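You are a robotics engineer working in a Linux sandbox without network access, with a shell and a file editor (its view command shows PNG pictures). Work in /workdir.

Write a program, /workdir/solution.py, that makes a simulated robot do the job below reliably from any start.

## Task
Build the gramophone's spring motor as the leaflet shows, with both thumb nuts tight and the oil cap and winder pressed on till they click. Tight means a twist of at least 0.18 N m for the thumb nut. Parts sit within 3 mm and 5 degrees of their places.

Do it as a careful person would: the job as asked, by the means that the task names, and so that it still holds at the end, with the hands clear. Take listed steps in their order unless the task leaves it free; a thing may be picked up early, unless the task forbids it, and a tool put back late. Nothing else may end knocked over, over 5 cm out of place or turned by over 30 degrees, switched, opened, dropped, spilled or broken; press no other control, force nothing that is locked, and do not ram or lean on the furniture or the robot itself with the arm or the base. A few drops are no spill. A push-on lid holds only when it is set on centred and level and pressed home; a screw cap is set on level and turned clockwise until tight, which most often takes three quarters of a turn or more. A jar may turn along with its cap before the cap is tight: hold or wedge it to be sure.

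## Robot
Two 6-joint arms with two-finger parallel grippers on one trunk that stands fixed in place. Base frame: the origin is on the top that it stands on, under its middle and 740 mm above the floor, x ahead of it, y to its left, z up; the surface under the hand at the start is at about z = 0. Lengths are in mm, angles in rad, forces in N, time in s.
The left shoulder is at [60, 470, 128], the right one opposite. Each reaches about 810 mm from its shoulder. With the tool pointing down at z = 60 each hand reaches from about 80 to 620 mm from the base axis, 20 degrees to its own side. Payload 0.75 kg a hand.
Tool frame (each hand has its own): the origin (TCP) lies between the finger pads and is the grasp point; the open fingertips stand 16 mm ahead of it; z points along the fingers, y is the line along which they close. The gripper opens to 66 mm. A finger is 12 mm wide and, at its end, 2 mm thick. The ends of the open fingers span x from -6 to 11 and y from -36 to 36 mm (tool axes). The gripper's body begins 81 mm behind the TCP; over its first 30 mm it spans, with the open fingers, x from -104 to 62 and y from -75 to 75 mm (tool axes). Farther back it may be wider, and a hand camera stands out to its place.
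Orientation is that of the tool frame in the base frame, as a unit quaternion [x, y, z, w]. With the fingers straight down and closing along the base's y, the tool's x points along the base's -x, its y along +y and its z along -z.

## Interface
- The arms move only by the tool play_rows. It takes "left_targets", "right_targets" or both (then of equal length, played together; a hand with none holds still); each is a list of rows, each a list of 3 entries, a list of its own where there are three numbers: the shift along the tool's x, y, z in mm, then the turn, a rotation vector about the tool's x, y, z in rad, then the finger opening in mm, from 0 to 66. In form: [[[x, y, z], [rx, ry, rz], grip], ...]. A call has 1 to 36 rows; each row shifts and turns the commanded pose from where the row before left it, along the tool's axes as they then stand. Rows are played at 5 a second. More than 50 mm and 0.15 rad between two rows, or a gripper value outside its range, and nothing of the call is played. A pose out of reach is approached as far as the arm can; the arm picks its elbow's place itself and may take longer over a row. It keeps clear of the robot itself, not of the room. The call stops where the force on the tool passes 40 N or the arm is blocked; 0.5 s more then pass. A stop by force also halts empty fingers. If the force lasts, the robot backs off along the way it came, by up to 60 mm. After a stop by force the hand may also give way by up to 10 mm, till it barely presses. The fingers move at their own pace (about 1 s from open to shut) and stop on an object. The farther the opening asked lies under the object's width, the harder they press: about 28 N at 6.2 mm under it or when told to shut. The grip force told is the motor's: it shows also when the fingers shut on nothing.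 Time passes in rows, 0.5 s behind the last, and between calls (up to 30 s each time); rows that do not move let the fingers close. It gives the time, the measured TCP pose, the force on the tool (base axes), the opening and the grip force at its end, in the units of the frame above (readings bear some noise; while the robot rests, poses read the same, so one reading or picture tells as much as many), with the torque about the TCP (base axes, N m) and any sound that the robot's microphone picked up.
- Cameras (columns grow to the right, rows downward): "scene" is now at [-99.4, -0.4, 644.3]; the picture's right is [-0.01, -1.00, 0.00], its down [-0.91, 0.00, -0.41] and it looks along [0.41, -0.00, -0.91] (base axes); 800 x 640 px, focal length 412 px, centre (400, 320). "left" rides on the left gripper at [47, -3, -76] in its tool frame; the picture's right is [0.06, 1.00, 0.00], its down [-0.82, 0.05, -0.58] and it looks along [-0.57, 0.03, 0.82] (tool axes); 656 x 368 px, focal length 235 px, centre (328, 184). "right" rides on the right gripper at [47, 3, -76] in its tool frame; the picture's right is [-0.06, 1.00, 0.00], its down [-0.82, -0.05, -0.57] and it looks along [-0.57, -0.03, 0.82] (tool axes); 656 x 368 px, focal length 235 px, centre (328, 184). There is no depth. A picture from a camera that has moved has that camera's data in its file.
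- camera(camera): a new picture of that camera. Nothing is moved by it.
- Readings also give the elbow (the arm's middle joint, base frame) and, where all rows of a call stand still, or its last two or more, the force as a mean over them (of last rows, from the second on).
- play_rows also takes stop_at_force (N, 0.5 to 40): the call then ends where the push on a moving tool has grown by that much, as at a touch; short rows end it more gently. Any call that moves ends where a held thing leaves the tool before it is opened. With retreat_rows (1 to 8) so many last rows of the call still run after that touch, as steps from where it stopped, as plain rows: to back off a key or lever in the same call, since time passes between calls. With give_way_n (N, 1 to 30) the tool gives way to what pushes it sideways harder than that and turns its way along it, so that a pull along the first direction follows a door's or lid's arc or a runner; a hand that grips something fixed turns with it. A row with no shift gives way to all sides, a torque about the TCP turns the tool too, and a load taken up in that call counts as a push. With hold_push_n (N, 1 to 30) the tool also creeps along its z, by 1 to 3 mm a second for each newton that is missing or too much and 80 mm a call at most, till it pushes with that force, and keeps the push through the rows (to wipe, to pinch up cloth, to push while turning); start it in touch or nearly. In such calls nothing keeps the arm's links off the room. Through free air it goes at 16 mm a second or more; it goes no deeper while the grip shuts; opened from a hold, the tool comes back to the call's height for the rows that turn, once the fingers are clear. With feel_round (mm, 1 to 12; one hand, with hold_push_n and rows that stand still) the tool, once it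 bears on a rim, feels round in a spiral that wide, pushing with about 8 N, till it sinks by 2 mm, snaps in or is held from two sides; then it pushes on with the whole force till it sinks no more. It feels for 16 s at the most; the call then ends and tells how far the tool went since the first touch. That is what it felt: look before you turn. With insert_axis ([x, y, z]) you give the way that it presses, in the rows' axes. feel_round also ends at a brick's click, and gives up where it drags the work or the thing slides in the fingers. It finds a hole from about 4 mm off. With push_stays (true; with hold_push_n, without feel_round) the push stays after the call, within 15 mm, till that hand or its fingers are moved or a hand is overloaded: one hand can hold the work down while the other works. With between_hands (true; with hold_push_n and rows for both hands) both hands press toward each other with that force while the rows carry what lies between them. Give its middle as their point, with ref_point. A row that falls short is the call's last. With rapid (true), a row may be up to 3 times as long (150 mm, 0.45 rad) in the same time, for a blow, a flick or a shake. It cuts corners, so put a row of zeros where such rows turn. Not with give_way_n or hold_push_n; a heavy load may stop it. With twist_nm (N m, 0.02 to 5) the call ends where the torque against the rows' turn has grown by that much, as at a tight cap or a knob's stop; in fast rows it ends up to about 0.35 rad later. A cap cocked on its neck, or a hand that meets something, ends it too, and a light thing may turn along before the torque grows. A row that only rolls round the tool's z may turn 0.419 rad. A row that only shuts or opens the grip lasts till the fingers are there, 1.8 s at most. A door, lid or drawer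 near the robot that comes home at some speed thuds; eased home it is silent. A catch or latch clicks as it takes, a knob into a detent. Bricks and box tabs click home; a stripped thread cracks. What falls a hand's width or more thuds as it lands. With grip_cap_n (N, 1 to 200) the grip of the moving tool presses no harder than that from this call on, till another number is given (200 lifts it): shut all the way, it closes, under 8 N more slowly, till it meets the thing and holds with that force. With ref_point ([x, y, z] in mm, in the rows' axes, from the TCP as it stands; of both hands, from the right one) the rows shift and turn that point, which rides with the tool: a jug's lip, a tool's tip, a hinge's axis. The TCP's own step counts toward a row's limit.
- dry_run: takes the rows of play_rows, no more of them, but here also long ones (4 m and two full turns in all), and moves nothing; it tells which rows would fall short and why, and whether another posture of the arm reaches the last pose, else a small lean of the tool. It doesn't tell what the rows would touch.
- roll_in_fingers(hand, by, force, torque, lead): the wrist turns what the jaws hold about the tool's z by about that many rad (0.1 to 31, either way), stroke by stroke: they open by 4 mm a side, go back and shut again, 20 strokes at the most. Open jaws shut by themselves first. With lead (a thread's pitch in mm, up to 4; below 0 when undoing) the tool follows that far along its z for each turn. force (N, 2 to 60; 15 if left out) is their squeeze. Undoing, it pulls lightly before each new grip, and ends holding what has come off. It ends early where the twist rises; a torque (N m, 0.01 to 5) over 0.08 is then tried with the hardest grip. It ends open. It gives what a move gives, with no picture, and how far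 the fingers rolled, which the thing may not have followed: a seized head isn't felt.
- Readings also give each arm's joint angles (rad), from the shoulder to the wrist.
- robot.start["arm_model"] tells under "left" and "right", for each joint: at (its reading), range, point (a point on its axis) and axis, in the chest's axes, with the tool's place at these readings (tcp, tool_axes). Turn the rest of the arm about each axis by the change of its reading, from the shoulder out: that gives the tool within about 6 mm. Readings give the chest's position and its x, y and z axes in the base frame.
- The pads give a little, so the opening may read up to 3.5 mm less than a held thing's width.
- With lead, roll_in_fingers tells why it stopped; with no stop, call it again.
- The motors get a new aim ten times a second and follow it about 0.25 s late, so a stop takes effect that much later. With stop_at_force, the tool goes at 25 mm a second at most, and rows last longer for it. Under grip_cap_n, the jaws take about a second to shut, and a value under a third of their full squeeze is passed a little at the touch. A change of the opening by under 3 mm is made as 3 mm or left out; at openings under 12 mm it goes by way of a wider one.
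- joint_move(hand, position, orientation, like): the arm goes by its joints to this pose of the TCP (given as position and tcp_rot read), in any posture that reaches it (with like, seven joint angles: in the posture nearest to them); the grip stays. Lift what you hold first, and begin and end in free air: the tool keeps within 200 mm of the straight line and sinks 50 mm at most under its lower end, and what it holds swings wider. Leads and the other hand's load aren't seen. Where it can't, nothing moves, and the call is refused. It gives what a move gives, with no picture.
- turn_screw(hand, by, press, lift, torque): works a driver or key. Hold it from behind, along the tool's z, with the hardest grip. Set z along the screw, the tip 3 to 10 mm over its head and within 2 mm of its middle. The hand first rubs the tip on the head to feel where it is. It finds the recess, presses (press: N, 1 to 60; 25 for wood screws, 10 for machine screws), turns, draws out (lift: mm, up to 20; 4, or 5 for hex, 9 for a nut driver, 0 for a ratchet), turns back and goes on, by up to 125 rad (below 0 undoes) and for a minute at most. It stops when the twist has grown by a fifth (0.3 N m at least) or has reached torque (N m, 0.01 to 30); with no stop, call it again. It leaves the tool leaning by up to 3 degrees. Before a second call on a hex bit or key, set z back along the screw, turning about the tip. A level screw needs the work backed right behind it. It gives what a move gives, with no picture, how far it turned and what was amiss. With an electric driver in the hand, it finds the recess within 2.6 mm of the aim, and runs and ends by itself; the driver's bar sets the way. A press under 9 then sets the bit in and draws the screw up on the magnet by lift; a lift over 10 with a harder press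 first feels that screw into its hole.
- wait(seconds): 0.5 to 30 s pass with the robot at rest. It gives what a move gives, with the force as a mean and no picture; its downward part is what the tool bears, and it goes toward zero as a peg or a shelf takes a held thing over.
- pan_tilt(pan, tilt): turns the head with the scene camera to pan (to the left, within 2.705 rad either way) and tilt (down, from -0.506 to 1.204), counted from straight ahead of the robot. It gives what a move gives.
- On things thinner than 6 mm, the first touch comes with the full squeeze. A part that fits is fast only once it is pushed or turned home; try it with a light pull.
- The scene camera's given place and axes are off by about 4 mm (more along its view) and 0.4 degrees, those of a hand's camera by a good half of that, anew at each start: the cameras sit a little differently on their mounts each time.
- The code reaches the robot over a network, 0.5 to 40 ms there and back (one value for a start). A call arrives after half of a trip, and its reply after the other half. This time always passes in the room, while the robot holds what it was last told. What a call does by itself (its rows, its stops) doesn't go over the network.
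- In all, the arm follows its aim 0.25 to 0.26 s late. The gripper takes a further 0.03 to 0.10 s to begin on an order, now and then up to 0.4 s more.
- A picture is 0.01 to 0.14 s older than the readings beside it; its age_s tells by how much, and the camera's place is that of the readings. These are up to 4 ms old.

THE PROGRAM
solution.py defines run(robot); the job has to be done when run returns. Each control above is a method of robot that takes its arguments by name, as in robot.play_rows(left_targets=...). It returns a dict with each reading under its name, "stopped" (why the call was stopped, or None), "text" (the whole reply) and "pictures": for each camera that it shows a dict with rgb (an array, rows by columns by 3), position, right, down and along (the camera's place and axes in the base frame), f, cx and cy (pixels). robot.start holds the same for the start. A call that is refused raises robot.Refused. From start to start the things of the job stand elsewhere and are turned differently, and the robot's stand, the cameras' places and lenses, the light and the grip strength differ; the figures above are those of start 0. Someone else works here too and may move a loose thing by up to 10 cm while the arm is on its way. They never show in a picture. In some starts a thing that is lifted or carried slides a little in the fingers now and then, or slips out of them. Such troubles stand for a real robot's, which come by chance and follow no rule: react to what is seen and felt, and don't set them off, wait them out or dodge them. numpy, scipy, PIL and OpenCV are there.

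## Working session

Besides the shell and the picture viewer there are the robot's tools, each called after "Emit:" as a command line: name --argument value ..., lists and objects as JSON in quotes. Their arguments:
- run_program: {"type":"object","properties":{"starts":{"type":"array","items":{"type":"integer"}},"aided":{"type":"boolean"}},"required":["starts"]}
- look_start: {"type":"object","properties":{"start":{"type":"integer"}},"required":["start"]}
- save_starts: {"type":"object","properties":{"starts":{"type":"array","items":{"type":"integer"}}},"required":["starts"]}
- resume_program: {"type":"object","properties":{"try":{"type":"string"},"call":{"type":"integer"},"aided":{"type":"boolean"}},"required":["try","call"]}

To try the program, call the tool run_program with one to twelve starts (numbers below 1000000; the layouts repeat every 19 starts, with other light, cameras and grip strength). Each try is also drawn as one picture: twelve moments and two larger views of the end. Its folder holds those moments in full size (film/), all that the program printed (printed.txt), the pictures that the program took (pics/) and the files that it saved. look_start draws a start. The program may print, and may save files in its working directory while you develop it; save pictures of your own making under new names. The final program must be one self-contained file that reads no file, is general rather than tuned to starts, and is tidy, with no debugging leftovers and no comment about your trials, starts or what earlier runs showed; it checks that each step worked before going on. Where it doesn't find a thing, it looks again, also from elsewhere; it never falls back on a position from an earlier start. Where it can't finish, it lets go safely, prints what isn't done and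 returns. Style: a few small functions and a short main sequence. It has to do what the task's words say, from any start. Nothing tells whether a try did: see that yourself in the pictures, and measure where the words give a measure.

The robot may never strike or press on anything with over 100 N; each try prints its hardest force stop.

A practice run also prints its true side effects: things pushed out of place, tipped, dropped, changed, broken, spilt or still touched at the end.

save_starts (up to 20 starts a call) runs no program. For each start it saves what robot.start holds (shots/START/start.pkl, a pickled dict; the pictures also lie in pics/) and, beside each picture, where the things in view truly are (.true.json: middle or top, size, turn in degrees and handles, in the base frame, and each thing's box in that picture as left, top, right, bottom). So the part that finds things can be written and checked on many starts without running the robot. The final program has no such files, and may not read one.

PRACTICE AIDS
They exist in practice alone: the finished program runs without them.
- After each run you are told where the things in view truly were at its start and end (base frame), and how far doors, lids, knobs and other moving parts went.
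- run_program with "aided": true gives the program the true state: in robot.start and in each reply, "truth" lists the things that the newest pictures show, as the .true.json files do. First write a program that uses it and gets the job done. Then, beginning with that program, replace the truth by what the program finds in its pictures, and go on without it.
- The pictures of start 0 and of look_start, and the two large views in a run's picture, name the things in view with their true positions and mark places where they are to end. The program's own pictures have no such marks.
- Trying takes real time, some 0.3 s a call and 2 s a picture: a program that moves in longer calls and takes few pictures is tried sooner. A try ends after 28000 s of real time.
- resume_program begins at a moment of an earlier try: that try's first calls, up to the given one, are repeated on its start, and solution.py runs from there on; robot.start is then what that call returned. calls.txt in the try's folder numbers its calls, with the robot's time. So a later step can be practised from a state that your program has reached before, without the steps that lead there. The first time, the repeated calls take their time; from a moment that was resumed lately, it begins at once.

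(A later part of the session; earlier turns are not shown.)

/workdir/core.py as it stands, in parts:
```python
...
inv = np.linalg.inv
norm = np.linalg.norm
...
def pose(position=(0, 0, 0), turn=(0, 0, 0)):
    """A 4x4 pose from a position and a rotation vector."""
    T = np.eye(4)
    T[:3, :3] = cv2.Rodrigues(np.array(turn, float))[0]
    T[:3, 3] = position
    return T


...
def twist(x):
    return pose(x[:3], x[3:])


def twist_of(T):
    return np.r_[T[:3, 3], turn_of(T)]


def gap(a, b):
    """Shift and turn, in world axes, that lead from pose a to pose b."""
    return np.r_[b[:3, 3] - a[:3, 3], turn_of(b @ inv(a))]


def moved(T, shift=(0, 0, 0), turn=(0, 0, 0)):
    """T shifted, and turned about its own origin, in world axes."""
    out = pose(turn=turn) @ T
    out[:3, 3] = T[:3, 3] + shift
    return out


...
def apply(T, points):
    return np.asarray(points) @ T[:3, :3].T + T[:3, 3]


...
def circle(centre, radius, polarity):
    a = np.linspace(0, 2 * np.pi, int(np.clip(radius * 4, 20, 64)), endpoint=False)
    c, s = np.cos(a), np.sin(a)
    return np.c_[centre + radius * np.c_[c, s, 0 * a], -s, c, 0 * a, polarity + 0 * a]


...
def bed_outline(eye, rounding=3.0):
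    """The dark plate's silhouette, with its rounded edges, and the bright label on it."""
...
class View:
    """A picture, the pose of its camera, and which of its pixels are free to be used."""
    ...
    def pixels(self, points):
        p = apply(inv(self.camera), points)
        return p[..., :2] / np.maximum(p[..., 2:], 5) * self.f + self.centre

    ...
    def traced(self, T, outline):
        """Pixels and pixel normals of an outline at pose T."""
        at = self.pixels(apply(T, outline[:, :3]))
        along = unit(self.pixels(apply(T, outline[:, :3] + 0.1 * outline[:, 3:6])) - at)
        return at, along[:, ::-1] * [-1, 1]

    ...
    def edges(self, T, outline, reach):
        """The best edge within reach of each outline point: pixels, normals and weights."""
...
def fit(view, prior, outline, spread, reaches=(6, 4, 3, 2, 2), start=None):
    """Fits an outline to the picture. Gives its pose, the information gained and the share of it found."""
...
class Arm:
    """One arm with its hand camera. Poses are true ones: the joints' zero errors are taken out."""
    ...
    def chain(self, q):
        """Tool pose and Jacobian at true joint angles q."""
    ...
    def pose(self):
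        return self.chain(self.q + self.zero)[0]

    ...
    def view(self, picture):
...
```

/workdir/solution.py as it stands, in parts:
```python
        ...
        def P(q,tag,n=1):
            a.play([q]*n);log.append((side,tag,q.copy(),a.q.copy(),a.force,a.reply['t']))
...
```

```bash
cd /workdir && cat > a14.py <<'E'
from calib import *
import pickle,types
np.set_printoptions(precision=2, suppress=True, linewidth=200)
D=pickle.load(open('runs/008_start0/log.pkl','rb'));rb=types.SimpleNamespace(start=D['start'])
arms={h:Arm(rb,h) for h in('left','right')}
ims=[]
for i in (0,3,9,10,14,15):
    o=D['sights'][i];a=arms[o['arm']]
    v=View(dict(rgb=o['rgb'],f=235.3,cx=328,cy=184),inv(o['seen']))
    ol=bed_outline(v.camera[:3,3]);at,n=v.traced(np.eye(4),ol)
    im=cv2.resize(o['rgb'][...,::-1].copy(),None,fx=1.4,fy=1.4,interpolation=cv2.INTER_CUBIC)
    for p in at: cv2.circle(im,tuple(np.int32((p+.5)*1.4-.5)),1,(0,0,255),-1)
    for y,z in zip([90.5,45.5,9,-23.5,-53.5,-90.5],[90,85,68,95,79,90]):
        cv2.circle(im,tuple(np.int32((v.pixels(np.array([0,y,z]))+.5)*1.4-.5)),2,(0,255,0),-1)
    print(i,round(o['found'],2),a.chain(o['q'])[0][:3,3],o['q'])
    ims.append(im)
cv2.imwrite('w/m.png',np.vstack([np.hstack(ims[i:i+2]) for i in (0,2,4)]))
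E
python3 a14.py
```

```text
0 0.99 [199.96  70.22 190.54] [ 1.24  0.22  1.4  -0.01  1.52  1.23]
3 0.9 [202.37 119.52 138.16] [ 1.21  0.13  1.72 -0.04  1.34 -0.39]
9 0.83 [ 56.56 288.05  97.09] [ 1.63 -0.47  2.47 -0.04  1.18  0.57]
10 0.86 [179.35 290.79  87.99] [ 1.02 -0.33  2.4  -0.04  1.11 -0.56]
14 0.85 [169.57 188.23  87.84] [ 1.22 -0.05  2.12 -0.03  1.11 -0.2 ]
15 0.88 [111.77 118.22 107.59] [ 1.44  0.08  1.88 -0.04  1.21  0.73]
```

View /workdir/w/m.png

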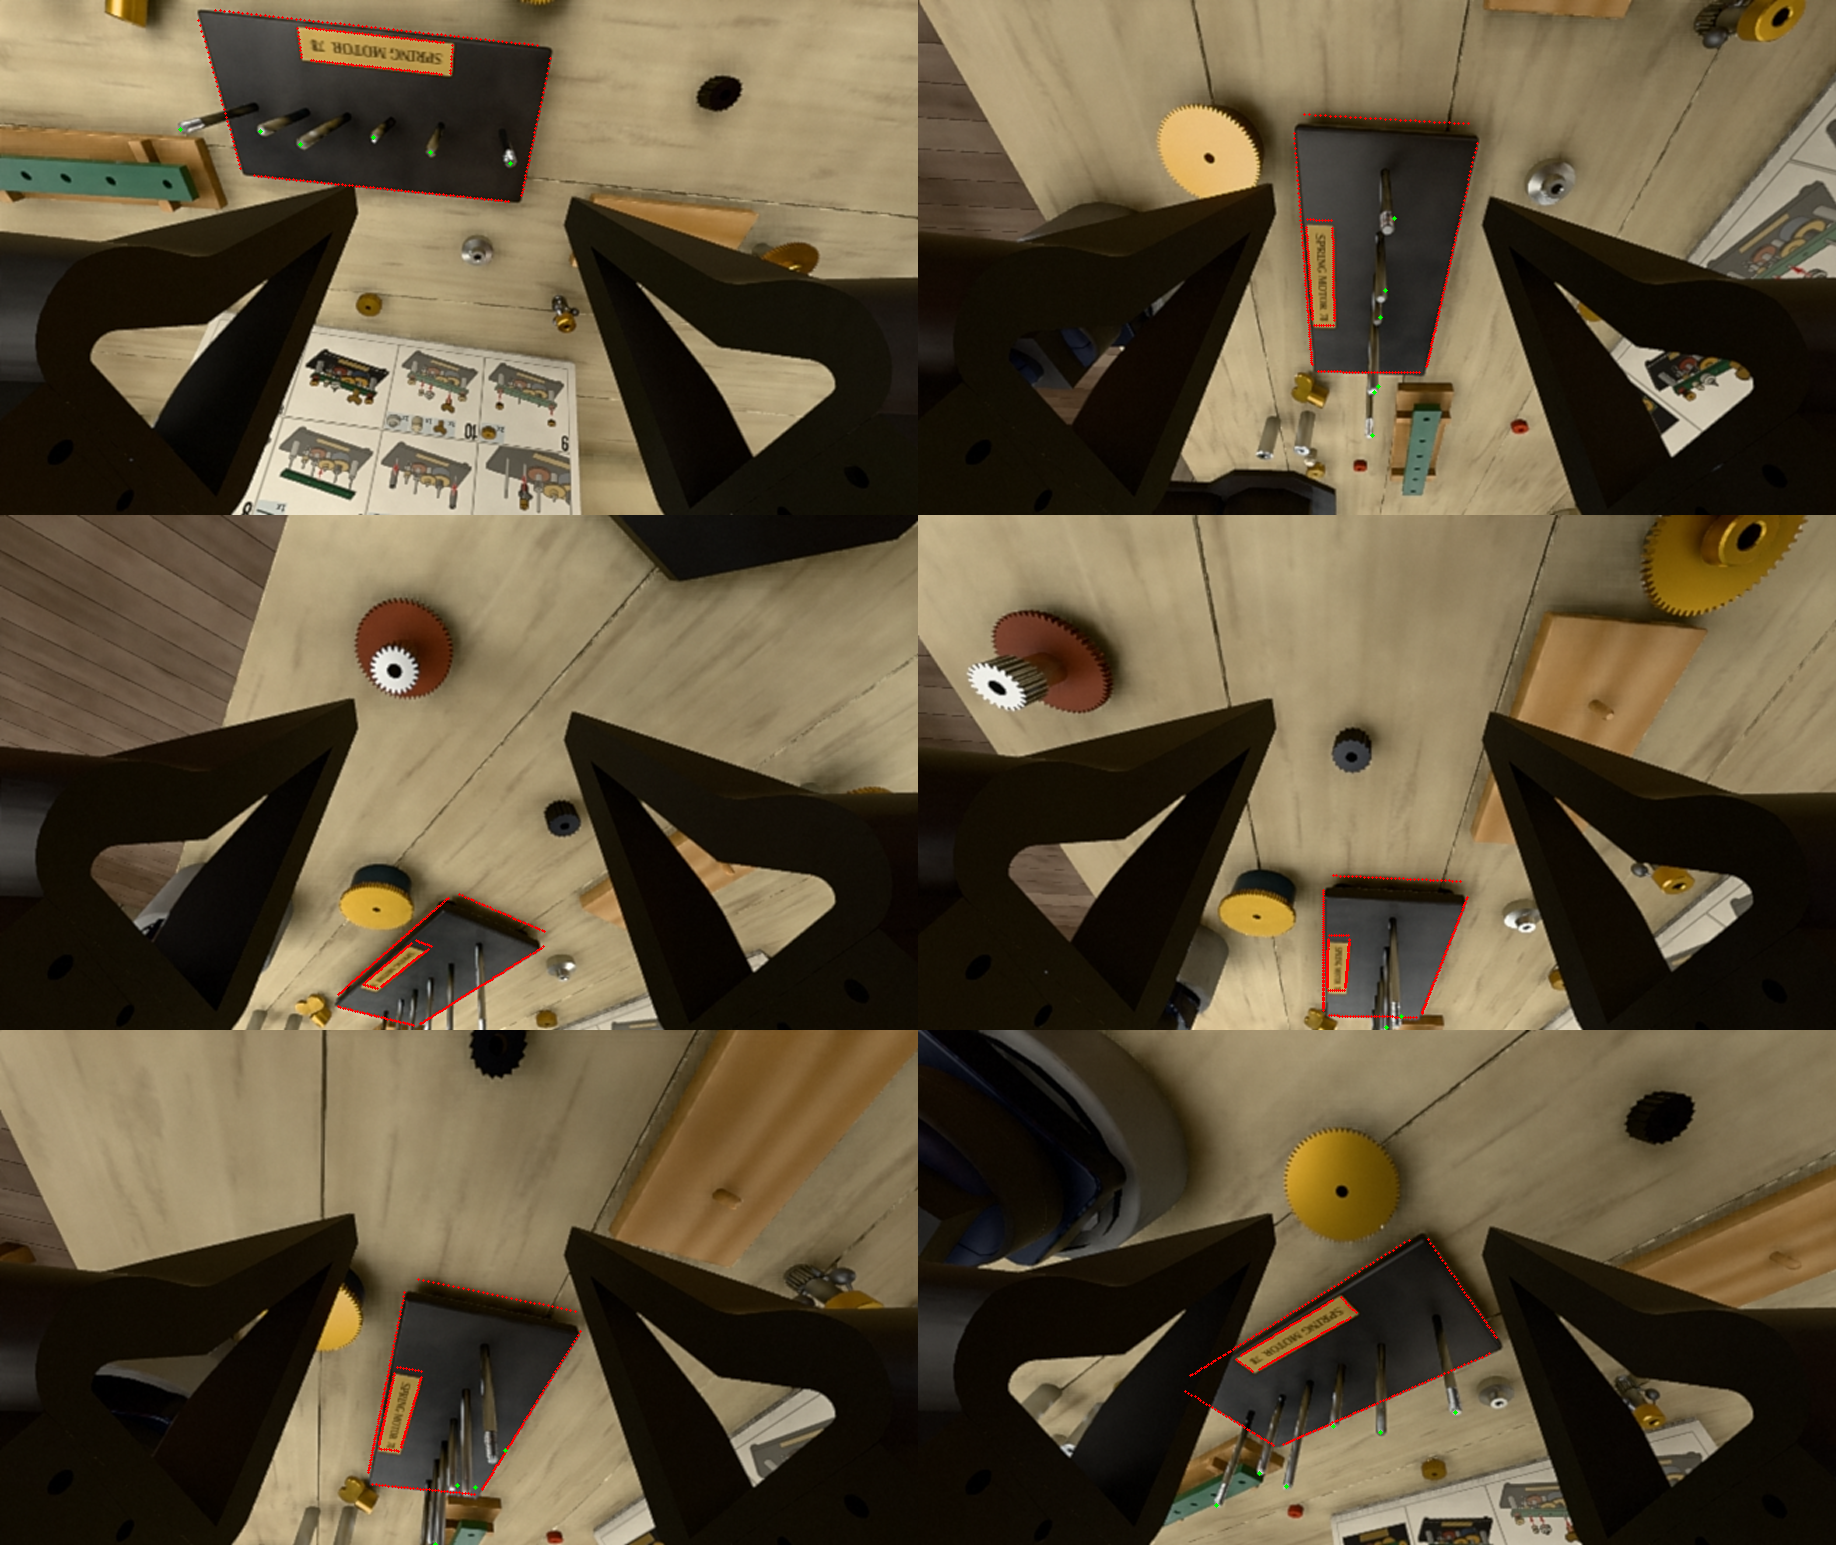

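```bash
cd /workdir && cat > a15.py <<'E'
from calib import *
import pickle,types,sys
np.set_printoptions(precision=2, suppress=True, linewidth=200)
runs=[]
for s in (0,1,10):
    D=pickle.load(open(f'runs/008_start{s}/log.pkl','rb'));rb=types.SimpleNamespace(start=D['start'])
    arms={h:Arm(rb,h) for h in('left','right')}
    for o in D['sights']:
        a=o['arm']=arms[o['arm']];T,J=a.chain(o['q']);o['T']=T;o['J']=J
        Tq=np.eye(4);P=[];A=[]
        for ax,pt,an in zip(a.axes,a.points,o['q']-a.home): A.append(Tq[:3,:3]@ax);P.append(apply(Tq,pt));Tq=Tq@pose(pt,ax*an)@pose(-pt)
        def mom(c,upto): return np.array([-(np.cross(A[j],c-P[j]))[2]*(j<=upto) for j in range(6)])/1000
        o['g']=np.array([mom(P[2],1),mom(P[4],2),mom(apply(T,[0,0,-110]),5)])
    runs.append((arms,D['sights']))
names='c1e c1w c3 c4 c5 bedz mx my mz rx ry rz'.split()
def misses(x,use,full=False):
    g=x[:12]*use;out=[];raw=[]
    for i,(arms,S) in enumerate(runs):
        y=x[12+27*i:39+27*i]*spread;bed=pose([200+y[0],y[1],g[5]],Z*y[2]);e=dict(zip(arms.values(),y[3:].reshape(2,-1)))
        for o in S:
            m=o['g'];sag=np.array([0,g[0]*m[0,1]+g[1]*m[2,1],g[2]*m[2,2],g[3]*m[2,3],g[4]*m[2,4],0])*.05
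            d=o['J']@sag
            key=(i,id(o),e[o['arm']][:6].tobytes())
            if key not in cache: cache[key]=o['arm'].chain(o['q']+e[o['arm']][:6])[0]
            C=moved(cache[key],d[:3],d[3:])@twist(g[6:]*[1,1,1,.005,.005,.005])@o['mount']@twist(e[o['arm']][6:])
            B=C@o['seen']
            if full: o['pred']=inv(C)@bed
            out.append(o['weight']@twist_of(inv(B)@bed));raw.append(gap(bed,B))
    if full: return np.array(raw)*[1,1,1,57.3,57.3,57.3]
    return np.concatenate(out+[x[12:],x[:12]*.1])
cache={}
spread=np.r_[.5,.5,.002,np.tile([.04]*6+[.4,.4,.5,.003,.003,.003],2)]
def solve(use,x,n=4):
    for it in range(n):
        r=misses(x,use);J=np.array([(misses(x+1e-3*e,use)-r)/1e-3 for e in np.eye(93)]).T
        w=np.ones(len(r)) if not x.any() else 1/np.sqrt(1+(r/1.5)**2)
        x=x-np.linalg.lstsq(J*w[:,None],r*w,rcond=None)[0];cache.clear()
    r=misses(x,use,True);print(round(np.minimum(misses(x,use)**2,25).sum()),dict(zip(names,x[:12].round(2).tolist())),r.std(0));print(np.sqrt(np.diag(inv(J.T@J)))[:12])
    return x,r
def mkview(o):
    a=o['arm'];a.q=o['q'];a.mount=o['mount'];a.opening=66
    v=a.view(dict(rgb=o['rgb'],f=235.3,cx=328,cy=184));v.camera=np.eye(4);return v
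def refit(outline=bed_outline):
    for arms,S in runs:
        for o in S:
            v=o.setdefault('view',None) or mkview(o);o['view']=v
            T,info,found=fit(v,o['pred'],outline,[3,3,3,.02,.02,.02],(4,3,2,2))
            noise = np.diag([.2,.2,.2,.001,.001,.001])**2
            o['weight']=np.linalg.cholesky(inv(inv(info+1e-6*np.eye(6))+noise)).T;o['seen']=T;o['found']=found
if __name__=='__main__':
    x,r=solve(np.zeros(12),np.zeros(93),6)
    for k in range(2): refit();x,r=solve(np.zeros(12),x,3)
    for k in range(2): refit();x,r=solve(np.ones(12),x,3)
    print(np.c_[r[:32],[o['found'] for o in runs[0][1]]])
    for i in range(3): y=x[12+27*i:39+27*i]*spread;print(y[:2],np.degrees(y[3:9]),np.degrees(y[15:21]))
    pickle.dump([[dict(pred=o['pred'],seen=o['seen'],rgb=o['rgb'],free=o['view'].free) for o in S] for a,S in runs],open('w/bedviews.pkl','wb'))
E
time python3 a15.py
```

```text
2342 {'c1e': 0.0, 'c1w': 0.0, 'c3': 0.0, 'c4': 0.0, 'c5': 0.0, 'bedz': 0.0, 'mx': 0.0, 'my': 0.0, 'mz': 0.0, 'rx': 0.0, 'ry': 0.0, 'rz': 0.0} [1.21 3.67 1.2  0.43 0.62 0.37]
[10. 10. 10. 10. 10. 10. 10. 10. 10. 10. 10. 10.]
1548 {'c1e': 0.0, 'c1w': 0.0, 'c3': 0.0, 'c4': 0.0, 'c5': 0.0, 'bedz': 0.0, 'mx': 0.0, 'my': 0.0, 'mz': 0.0, 'rx': 0.0, 'ry': 0.0, 'rz': 0.0} [0.77 1.39 0.66 0.27 0.4  0.24]
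[10. 10. 10. 10. 10. 10. 10. 10. 10. 10. 10. 10.]
1142 {'c1e': 0.0, 'c1w': 0.0, 'c3': 0.0, 'c4': 0.0, 'c5': 0.0, 'bedz': 0.0, 'mx': 0.0, 'my': 0.0, 'mz': 0.0, 'rx': 0.0, 'ry': 0.0, 'rz': 0.0} [0.74 0.89 0.53 0.19 0.37 0.12]
[10. 10. 10. 10. 10. 10. 10. 10. 10. 10. 10. 10.]
1018 {'c1e': 0.41, 'c1w': -0.48, 'c3': -0.09, 'c4': -0.91, 'c5': -0.68, 'bedz': 1.95, 'mx': 0.7, 'my': 0.05, 'mz': -2.38, 'rx': 0.21, 'ry': -0.71, 'rz': -1.65} [0.68 0.86 0.47 0.19 0.35 0.12]
[0.3  0.31 0.31 0.6  0.55 1.09 0.21 0.21 0.92 0.25 0.25 3.11]
1019 {'c1e': 0.48, 'c1w': -0.56, 'c3': -0.08, 'c4': -1.17, 'c5': -0.92, 'bedz': 2.41, 'mx': 0.75, 'my': 0.06, 'mz': -2.83, 'rx': 0.22, 'ry': -0.74, 'rz': -1.65} [0.68 0.86 0.46 0.19 0.35 0.13]
[0.29 0.31 0.31 0.6  0.55 1.09 0.21 0.21 0.91 0.25 0.25 3.11]
[[ 0.03 -0.02 -0.02  0.16  0.09  0.04  0.99]
 [-0.44  0.51  0.02  0.19  0.43  0.04  0.99]
 [ 0.26  0.27  0.52 -0.13  0.65 -0.1   1.  ]
 [-0.06 -0.11 -0.16  0.27  0.35  0.07  0.93]
 [ 0.1   0.18  0.11  0.21  0.63  0.03  0.99]
 [ 0.19 -0.45 -1.   -0.03 -0.06  0.06  0.9 ]
 [-0.15 -0.45  0.08 -0.05  0.18 -0.01  0.99]
 [ 0.17 -0.26  0.12  0.    0.67 -0.05  1.  ]
 [ 0.38 -0.28 -0.23  0.04  0.01 -0.08  0.84]
 [ 0.54 -0.93 -0.07 -0.11 -0.01 -0.06  0.83]
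 [-1.35  1.7   0.14  0.    0.5  -0.06  0.85]
 [-2.98 -2.26 -0.48 -0.29 -0.11  0.36  0.72]
 [-1.21 -0.65 -0.26 -0.03  0.07  0.11  0.67]
 [ 0.25  0.36  0.35 -0.22 -0.2   0.21  0.8 ]
 [-0.54  0.8   0.04 -0.04  0.24 -0.02  0.86]
 [ 0.42 -0.8  -0.5   0.04 -0.14 -0.08  0.88]
 [-0.08  0.33 -0.36  0.09  0.35  0.09  0.93]
 [-0.43 -0.24  0.   -0.38  0.76 -0.15  0.99]
 [-0.   -0.84  0.33  0.04  0.68 -0.01  1.  ]
 [ 0.16  0.14 -0.26  0.09  0.38  0.01  0.99]
 [ 0.22  0.1  -0.93  0.26  0.42 -0.15  1.  ]
 [ 0.29  0.1  -0.93  0.31 -0.12 -0.02  0.97]
 [-0.27  0.11  0.21 -0.09  0.41  0.04  0.99]
 [ 0.04  0.1  -0.36 -0.02  0.77 -0.03  0.99]
 [ 0.72  0.57 -0.41  0.11 -0.04  0.04  0.95]
 [ 0.73  1.14  0.04 -0.01 -0.06 -0.02  0.93]
 [-0.12  0.38 -0.32 -0.    0.29  0.04  0.95]
 [-1.1   1.24 -0.42  0.11 -0.09 -0.1   0.78]
 [-0.54  0.24 -0.11  0.08 -0.01 -0.07  0.77]
 [-0.1  -0.25  0.07  0.4  -0.1  -0.22  0.84]
 [-0.13  0.15 -0.36  0.07  0.12  0.13  0.98]
 [ 0.22  0.45  0.06  0.08  0.01  0.08  0.96]]
[ 1.07 -2.11] [-0.23  0.28  0.15  2.46 -1.62  0.07] [-0.43  0.74  0.12 -1.03  1.5   0.4 ]
[3.61 3.01] [-0.57  0.81  0.09 -0.75  0.54  0.33] [ 0.83  0.72 -0.03  0.37 -2.87 -0.37]
[-2.23 -0.36] [ 0.09  0.66  0.37  0.44 -0.44 -3.83] [-0.58  0.77  0.09  0.74  1.11 -4.51]
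real	0m36.308s
user	0m36.409s
sys	0m0.596s
```

```bash
cd /workdir && cat > a16.py <<'E'
from core import *
import pickle
np.set_printoptions(precision=2, suppress=True, linewidth=200)
R=pickle.load(open('w/bedviews.pkl','rb'))
def warp(o,P):
    v=View(dict(rgb=o['rgb'],f=235.3,cx=328,cy=184),inv(o['pred']));at=v.pixels(P).astype(np.float32)
    return cv2.remap(o['rgb'],at[...,0],at[...,1],cv2.INTER_CUBIC).astype(float),cv2.remap(o['free'].astype(np.float32),at[...,0],at[...,1],cv2.INTER_LINEAR)>.99
k=7
yy,zz=np.meshgrid(np.arange(125,-125,-1/k),np.arange(105,-5,-1/k));P=np.stack([0*yy,yy,zz],-1)
acc=0;W=0
for S in R:
  for o in S:
    e=inv(o['pred'])[:3,3]
    if abs(e[0])>90:
        im,m=warp(o,P);acc=acc+im*m[...,None];W=W+m;print(e)
im=(acc/(W[...,None]+1e-6)).clip(0,255).astype(np.uint8)[...,::-1].copy()
for y,z in zip([90.5,45.5,9,-23.5,-53.5,-90.5],[90,85,68,95,79,90]): cv2.drawMarker(im,(int((125-y)*k),int((105-z)*k)),(0,0,255),0,10)
cv2.imwrite('w/m.png',im)
# per-edge residual
rows={}
for S in R:
  for o in S:
    v=View(dict(rgb=o['rgb'],f=235.3,cx=328,cy=184),np.eye(4));v.free=o['free'];eye=inv(o['pred'])[:3,3]
    ol=bed_outline(eye);at,n=v.traced(o['pred'],ol);t,n,w,vis=v.edges(o['pred'],ol,3)
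    d=((t-at)*n).sum(1);cut=np.r_[0,np.where(abs(np.diff(ol[:,3:6],axis=0)).sum(1)>.1)[0]+1,len(ol)]
    for i,(a,b) in enumerate(zip(cut,cut[1:])):
        if w[a:b].sum()>3:
            c=ol[a:b,:3].mean(0);out=np.cross(ol[a,3:6],Z);ang=np.degrees(np.arctan2((eye-c)@out,eye[2]-c[2]))
            rows.setdefault(i,[]).append((ang,np.median(d[a:b][w[a:b]>.3]),norm(eye-c)/235))
for i,r in rows.items():
    r=np.array(r);print(i,[(lo,int(m.sum()),round(float(np.nanmedian(r[m,1]*r[m,2])),2),round(float(np.nanstd(r[m,1]*r[m,2])),2)) for lo in(-70,-45,-20,0,20,45) if (m:=(r[:,0]>lo)&(r[:,0]<=lo+(20 if lo in(-20,0) else 25))).any()])
E
python3 a16.py | tail -30
```

```text
[147.04 321.27 182.87]
[186.1  157.96 194.19]
[150.65  82.46 204.29]
[-126.29  135.61  183.89]
[-171.43 -204.86  196.03]
[-185.83 -319.75  175.54]
[ 134.42 -330.04  186.12]
[ 176.72 -168.71  194.34]
[144.91 -91.57 206.86]
[-136.01 -138.88  185.2 ]
[-167.68  205.42  197.01]
[-180.39  321.5   178.33]
[143.11 330.39 187.35]
[186.4  166.96 196.7 ]
[152.26  89.78 207.75]
[-132.94  138.9   189.13]
[-160.14 -205.32  192.75]
[-173.   -320.3   174.45]
[ 148.43 -323.78  184.27]
[ 186.68 -158.87  194.5 ]
[152.41 -83.69 203.26]
[-124.4  -138.88  185.45]
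0 [(-70, 24, 0.42, 0.59), (-45, 23, 0.39, 0.33), (0, 17, 0.7, 0.45), (20, 18, 0.6, 0.49), (45, 12, 0.35, 0.52)]
1 [(-45, 18, 0.53, 0.74), (-20, 19, 0.01, 0.41), (0, 35, 0.33, 0.33), (20, 12, 0.21, 0.51), (45, 12, -0.11, 0.56)]
2 [(-70, 24, 1.12, 0.63), (-45, 24, 0.71, 0.46), (0, 18, 0.35, 0.33), (20, 18, 0.33, 0.37), (45, 12, 0.38, 0.4)]
3 [(-70, 18, -0.24, 0.49), (-45, 6, -0.59, 0.2), (-20, 43, 0.3, 0.4), (0, 9, 0.9, 0.37), (20, 18, 0.36, 0.35)]
4 [(-70, 29, -0.03, 0.47), (-45, 15, -0.01, 0.32), (-20, 15, 0.16, 0.48), (0, 15, -0.05, 0.3), (20, 6, -0.13, 0.45), (45, 9, -0.33, 0.59)]
5 [(-70, 18, 0.18, 0.53), (-45, 24, -0.39, 0.31), (-20, 30, -0.09, 0.24), (0, 6, 0.23, 0.17), (20, 18, -0.32, 0.92)]
6 [(-70, 29, 0.14, 0.47), (-45, 15, -0.18, 0.31), (-20, 14, 0.21, 0.39), (0, 15, -0.38, 0.32), (20, 6, -0.15, 0.5), (45, 9, 2.53, 1.19)]
7 [(-70, 18, 0.95, 0.49), (-45, 6, -0.01, 0.44), (-20, 44, 0.02, 0.36), (0, 8, -0.17, 0.13), (20, 18, -0.65, 0.57)]
```

View /workdir/w/m.png

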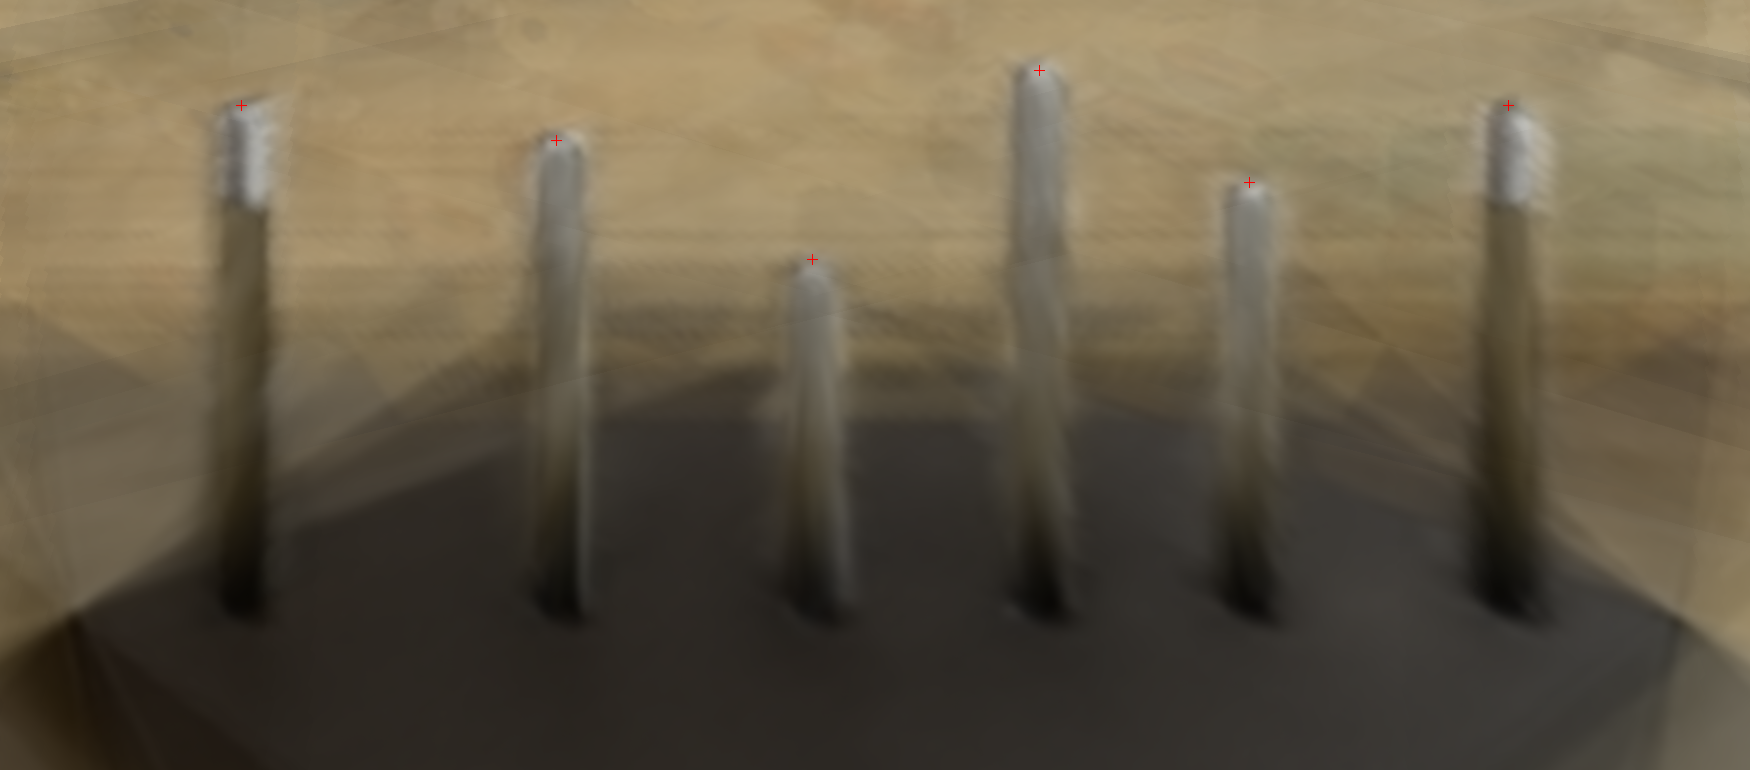

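```bash
cd /workdir && python3 - <<'E'
import json,glob
f=sorted(glob.glob('shots/0/pics/*scene*true.json')+glob.glob('shots/0/*scene*true.json'))
print(f)
d=json.load(open(f[0]))
for t in (d if isinstance(d,list) else d.get('things',d)): print(t)
E
cat mont.py; python3 - <<'E'
import pickle
for s in (3,17):
    L=pickle.load(open(f'/workdir/runs/006_start{s}/log.pkl','rb'))
    print(type(L),len(L)); 
    print([ (k if not isinstance(k,dict) else list(k.keys())) for k in L][:3] if not isinstance(L,dict) else L.keys())
E
ls runs/006_start3/pics | head -50
```

```text
['shots/0/pics/000_scene.true.json']
{'name': 'fibre wheel', 'centre': [18.0, 273.0, 19.0], 'size': [45.0, 45.0, 38.0], 'yaw': 120.0, 'tilt': 0, 'foot_top_z': [0.0, 38.0], 'box': [206, 408, 238, 440]}
{'name': 'spring barrel', 'centre': [96.0, 95.0, 13.0], 'size': [55.0, 55.0, 25.0], 'yaw': -15.0, 'tilt': 0, 'foot_top_z': [0.0, 25.0], 'box': [321, 355, 358, 391]}
{'name': 'brass wheel', 'centre': [282.0, 345.0, 20.0], 'size': [45.0, 45.0, 40.0], 'yaw': -173.0, 'tilt': 0, 'foot_top_z': [0.0, 41.0], 'box': [189, 256, 218, 281]}
{'name': 'ratchet', 'centre': [161.0, 238.0, 8.0], 'size': [22.0, 22.0, 15.0], 'yaw': -18.0, 'tilt': 0, 'foot_top_z': [0.0, 15.0], 'box': [251, 330, 267, 345]}
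{'name': 'governor', 'centre': [363.0, 176.0, 20.0], 'size': [30.0, 27.0, 40.0], 'yaw': 136.0, 'tilt': 0, 'foot_top_z': [0.0, 41.0], 'box': [296, 223, 311, 242]}
{'name': 'motor bridge', 'centre': [266.0, -257.0, 27.0], 'size': [210.0, 28.0, 9.0], 'yaw': -87.0, 'tilt': 0, 'foot_top_z': [22.0, 31.0], 'box': [487, 268, 611, 289]}
{'name': 'pillar', 'centre': [89.0, -235.0, 21.0], 'size': [18.0, 18.0, 42.0], 'yaw': -4.0, 'tilt': 0, 'foot_top_z': [0.0, 42.0], 'box': [539, 369, 559, 387]}
{'name': 'rubber cushion', 'centre': [197.0, -339.0, 5.0], 'size': [20.0, 20.0, 9.0], 'yaw': -19.0, 'tilt': 0, 'foot_top_z': [0.0, 9.0], 'box': [590, 314, 604, 326]}
{'name': 'pillar', 'centre': [131.0, -220.0, 21.0], 'size': [18.0, 18.0, 42.0], 'yaw': -170.0, 'tilt': 0, 'foot_top_z': [0.0, 42.0], 'box': [527, 343, 546, 362]}
{'name': 'rubber cushion', 'centre': [388.0, -223.0, 5.0], 'size': [20.0, 20.0, 9.0], 'yaw': -20.0, 'tilt': 0, 'foot_top_z': [0.0, 9.0], 'box': [511, 224, 523, 235]}
{'name': 'turntable hub', 'centre': [311.0, 86.0, 9.0], 'size': [30.0, 30.0, 17.0], 'yaw': -33.0, 'tilt': 0, 'foot_top_z': [0.0, 17.0], 'box': [345, 254, 362, 271]}
{'name': 'thumb nut', 'centre': [136.0, -349.0, 7.0], 'size': [26.0, 26.0, 13.0], 'yaw': -10.0, 'tilt': 0, 'foot_top_z': [0.0, 13.0], 'box': [602, 345, 621, 361]}
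{'name': 'thumb nut', 'centre': [391.0, -21.0, 7.0], 'size': [26.0, 26.0, 13.0], 'yaw': 88.0, 'tilt': 0, 'foot_top_z': [0.0, 13.0], 'box': [405, 219, 419, 233]}
{'name': 'oil cap', 'centre': [131.0, -309.0, 9.0], 'size': [16.0, 16.0, 17.0], 'yaw': -166.0, 'tilt': 0, 'foot_top_z': [0.0, 17.0], 'box': [581, 350, 594, 362]}
{'name': 'winder', 'centre': [138.0, -161.0, 9.0], 'size': [47.0, 19.0, 39.0], 'yaw': -103.0, 'tilt': 108, 'foot_top_z': [-7.0, 24.0], 'box': [482, 338, 511, 365]}
{'name': 'wheel board', 'centre': [280.0, 245.0, 13.0], 'size': [140.0, 70.0, 26.0], 'yaw': -90.0, 'tilt': 0, 'foot_top_z': [0.0, 26.0], 'box': [221, 259, 306, 295]}
import cv2,numpy as np,sys,glob
def mont(files,out='w/a.png',cols=2,scale=1.0,flip=True,crop=None,label=True):
    ims=[]
    for f in files:
        im=cv2.imread(f)
        if crop: im=im[crop[1]:crop[3],crop[0]:crop[2]]
        if flip and 'scene' not in f: im=im[::-1,::-1]
        im=cv2.resize(im,None,fx=scale,fy=scale,interpolation=cv2.INTER_CUBIC)
        if label: cv2.putText(im,f.split('/')[-1][:-4],(3,14),0,0.5,(0,255,255),1)
        ims.append(im)
    while len(ims)%cols: ims.append(ims[0]*0)
    cv2.imwrite(out,np.vstack([np.hstack(ims[i:i+cols]) for i in range(0,len(ims),cols)]))
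<class 'dict'> 2
dict_keys(['log', 'start'])
<class 'dict'> 2
dict_keys(['log', 'start'])
000_left.json
000_left.png
000_right.json
000_right.png
000_scene.json
000_scene.png
003_scene.json
003_scene.png
006_left.json
006_left.png
009_left.json
009_left.png
013_left.json
013_left.png
016_left.json
016_left.png
020_left.json
020_left.png
023_left.json
023_left.png
027_left.json
027_left.png
032_left.json
032_left.png
036_left.json
036_left.png
041_left.json
041_left.png
046_left.json
046_left.png
051_left.json
051_left.png
056_left.json
056_left.png
060_left.json
060_left.png
065_left.json
065_left.png
070_left.json
070_left.png
074_left.json
074_left.png
079_left.json
079_left.png
084_left.json
084_left.png
089_left.json
089_left.png
095_right.json
095_right.png
```

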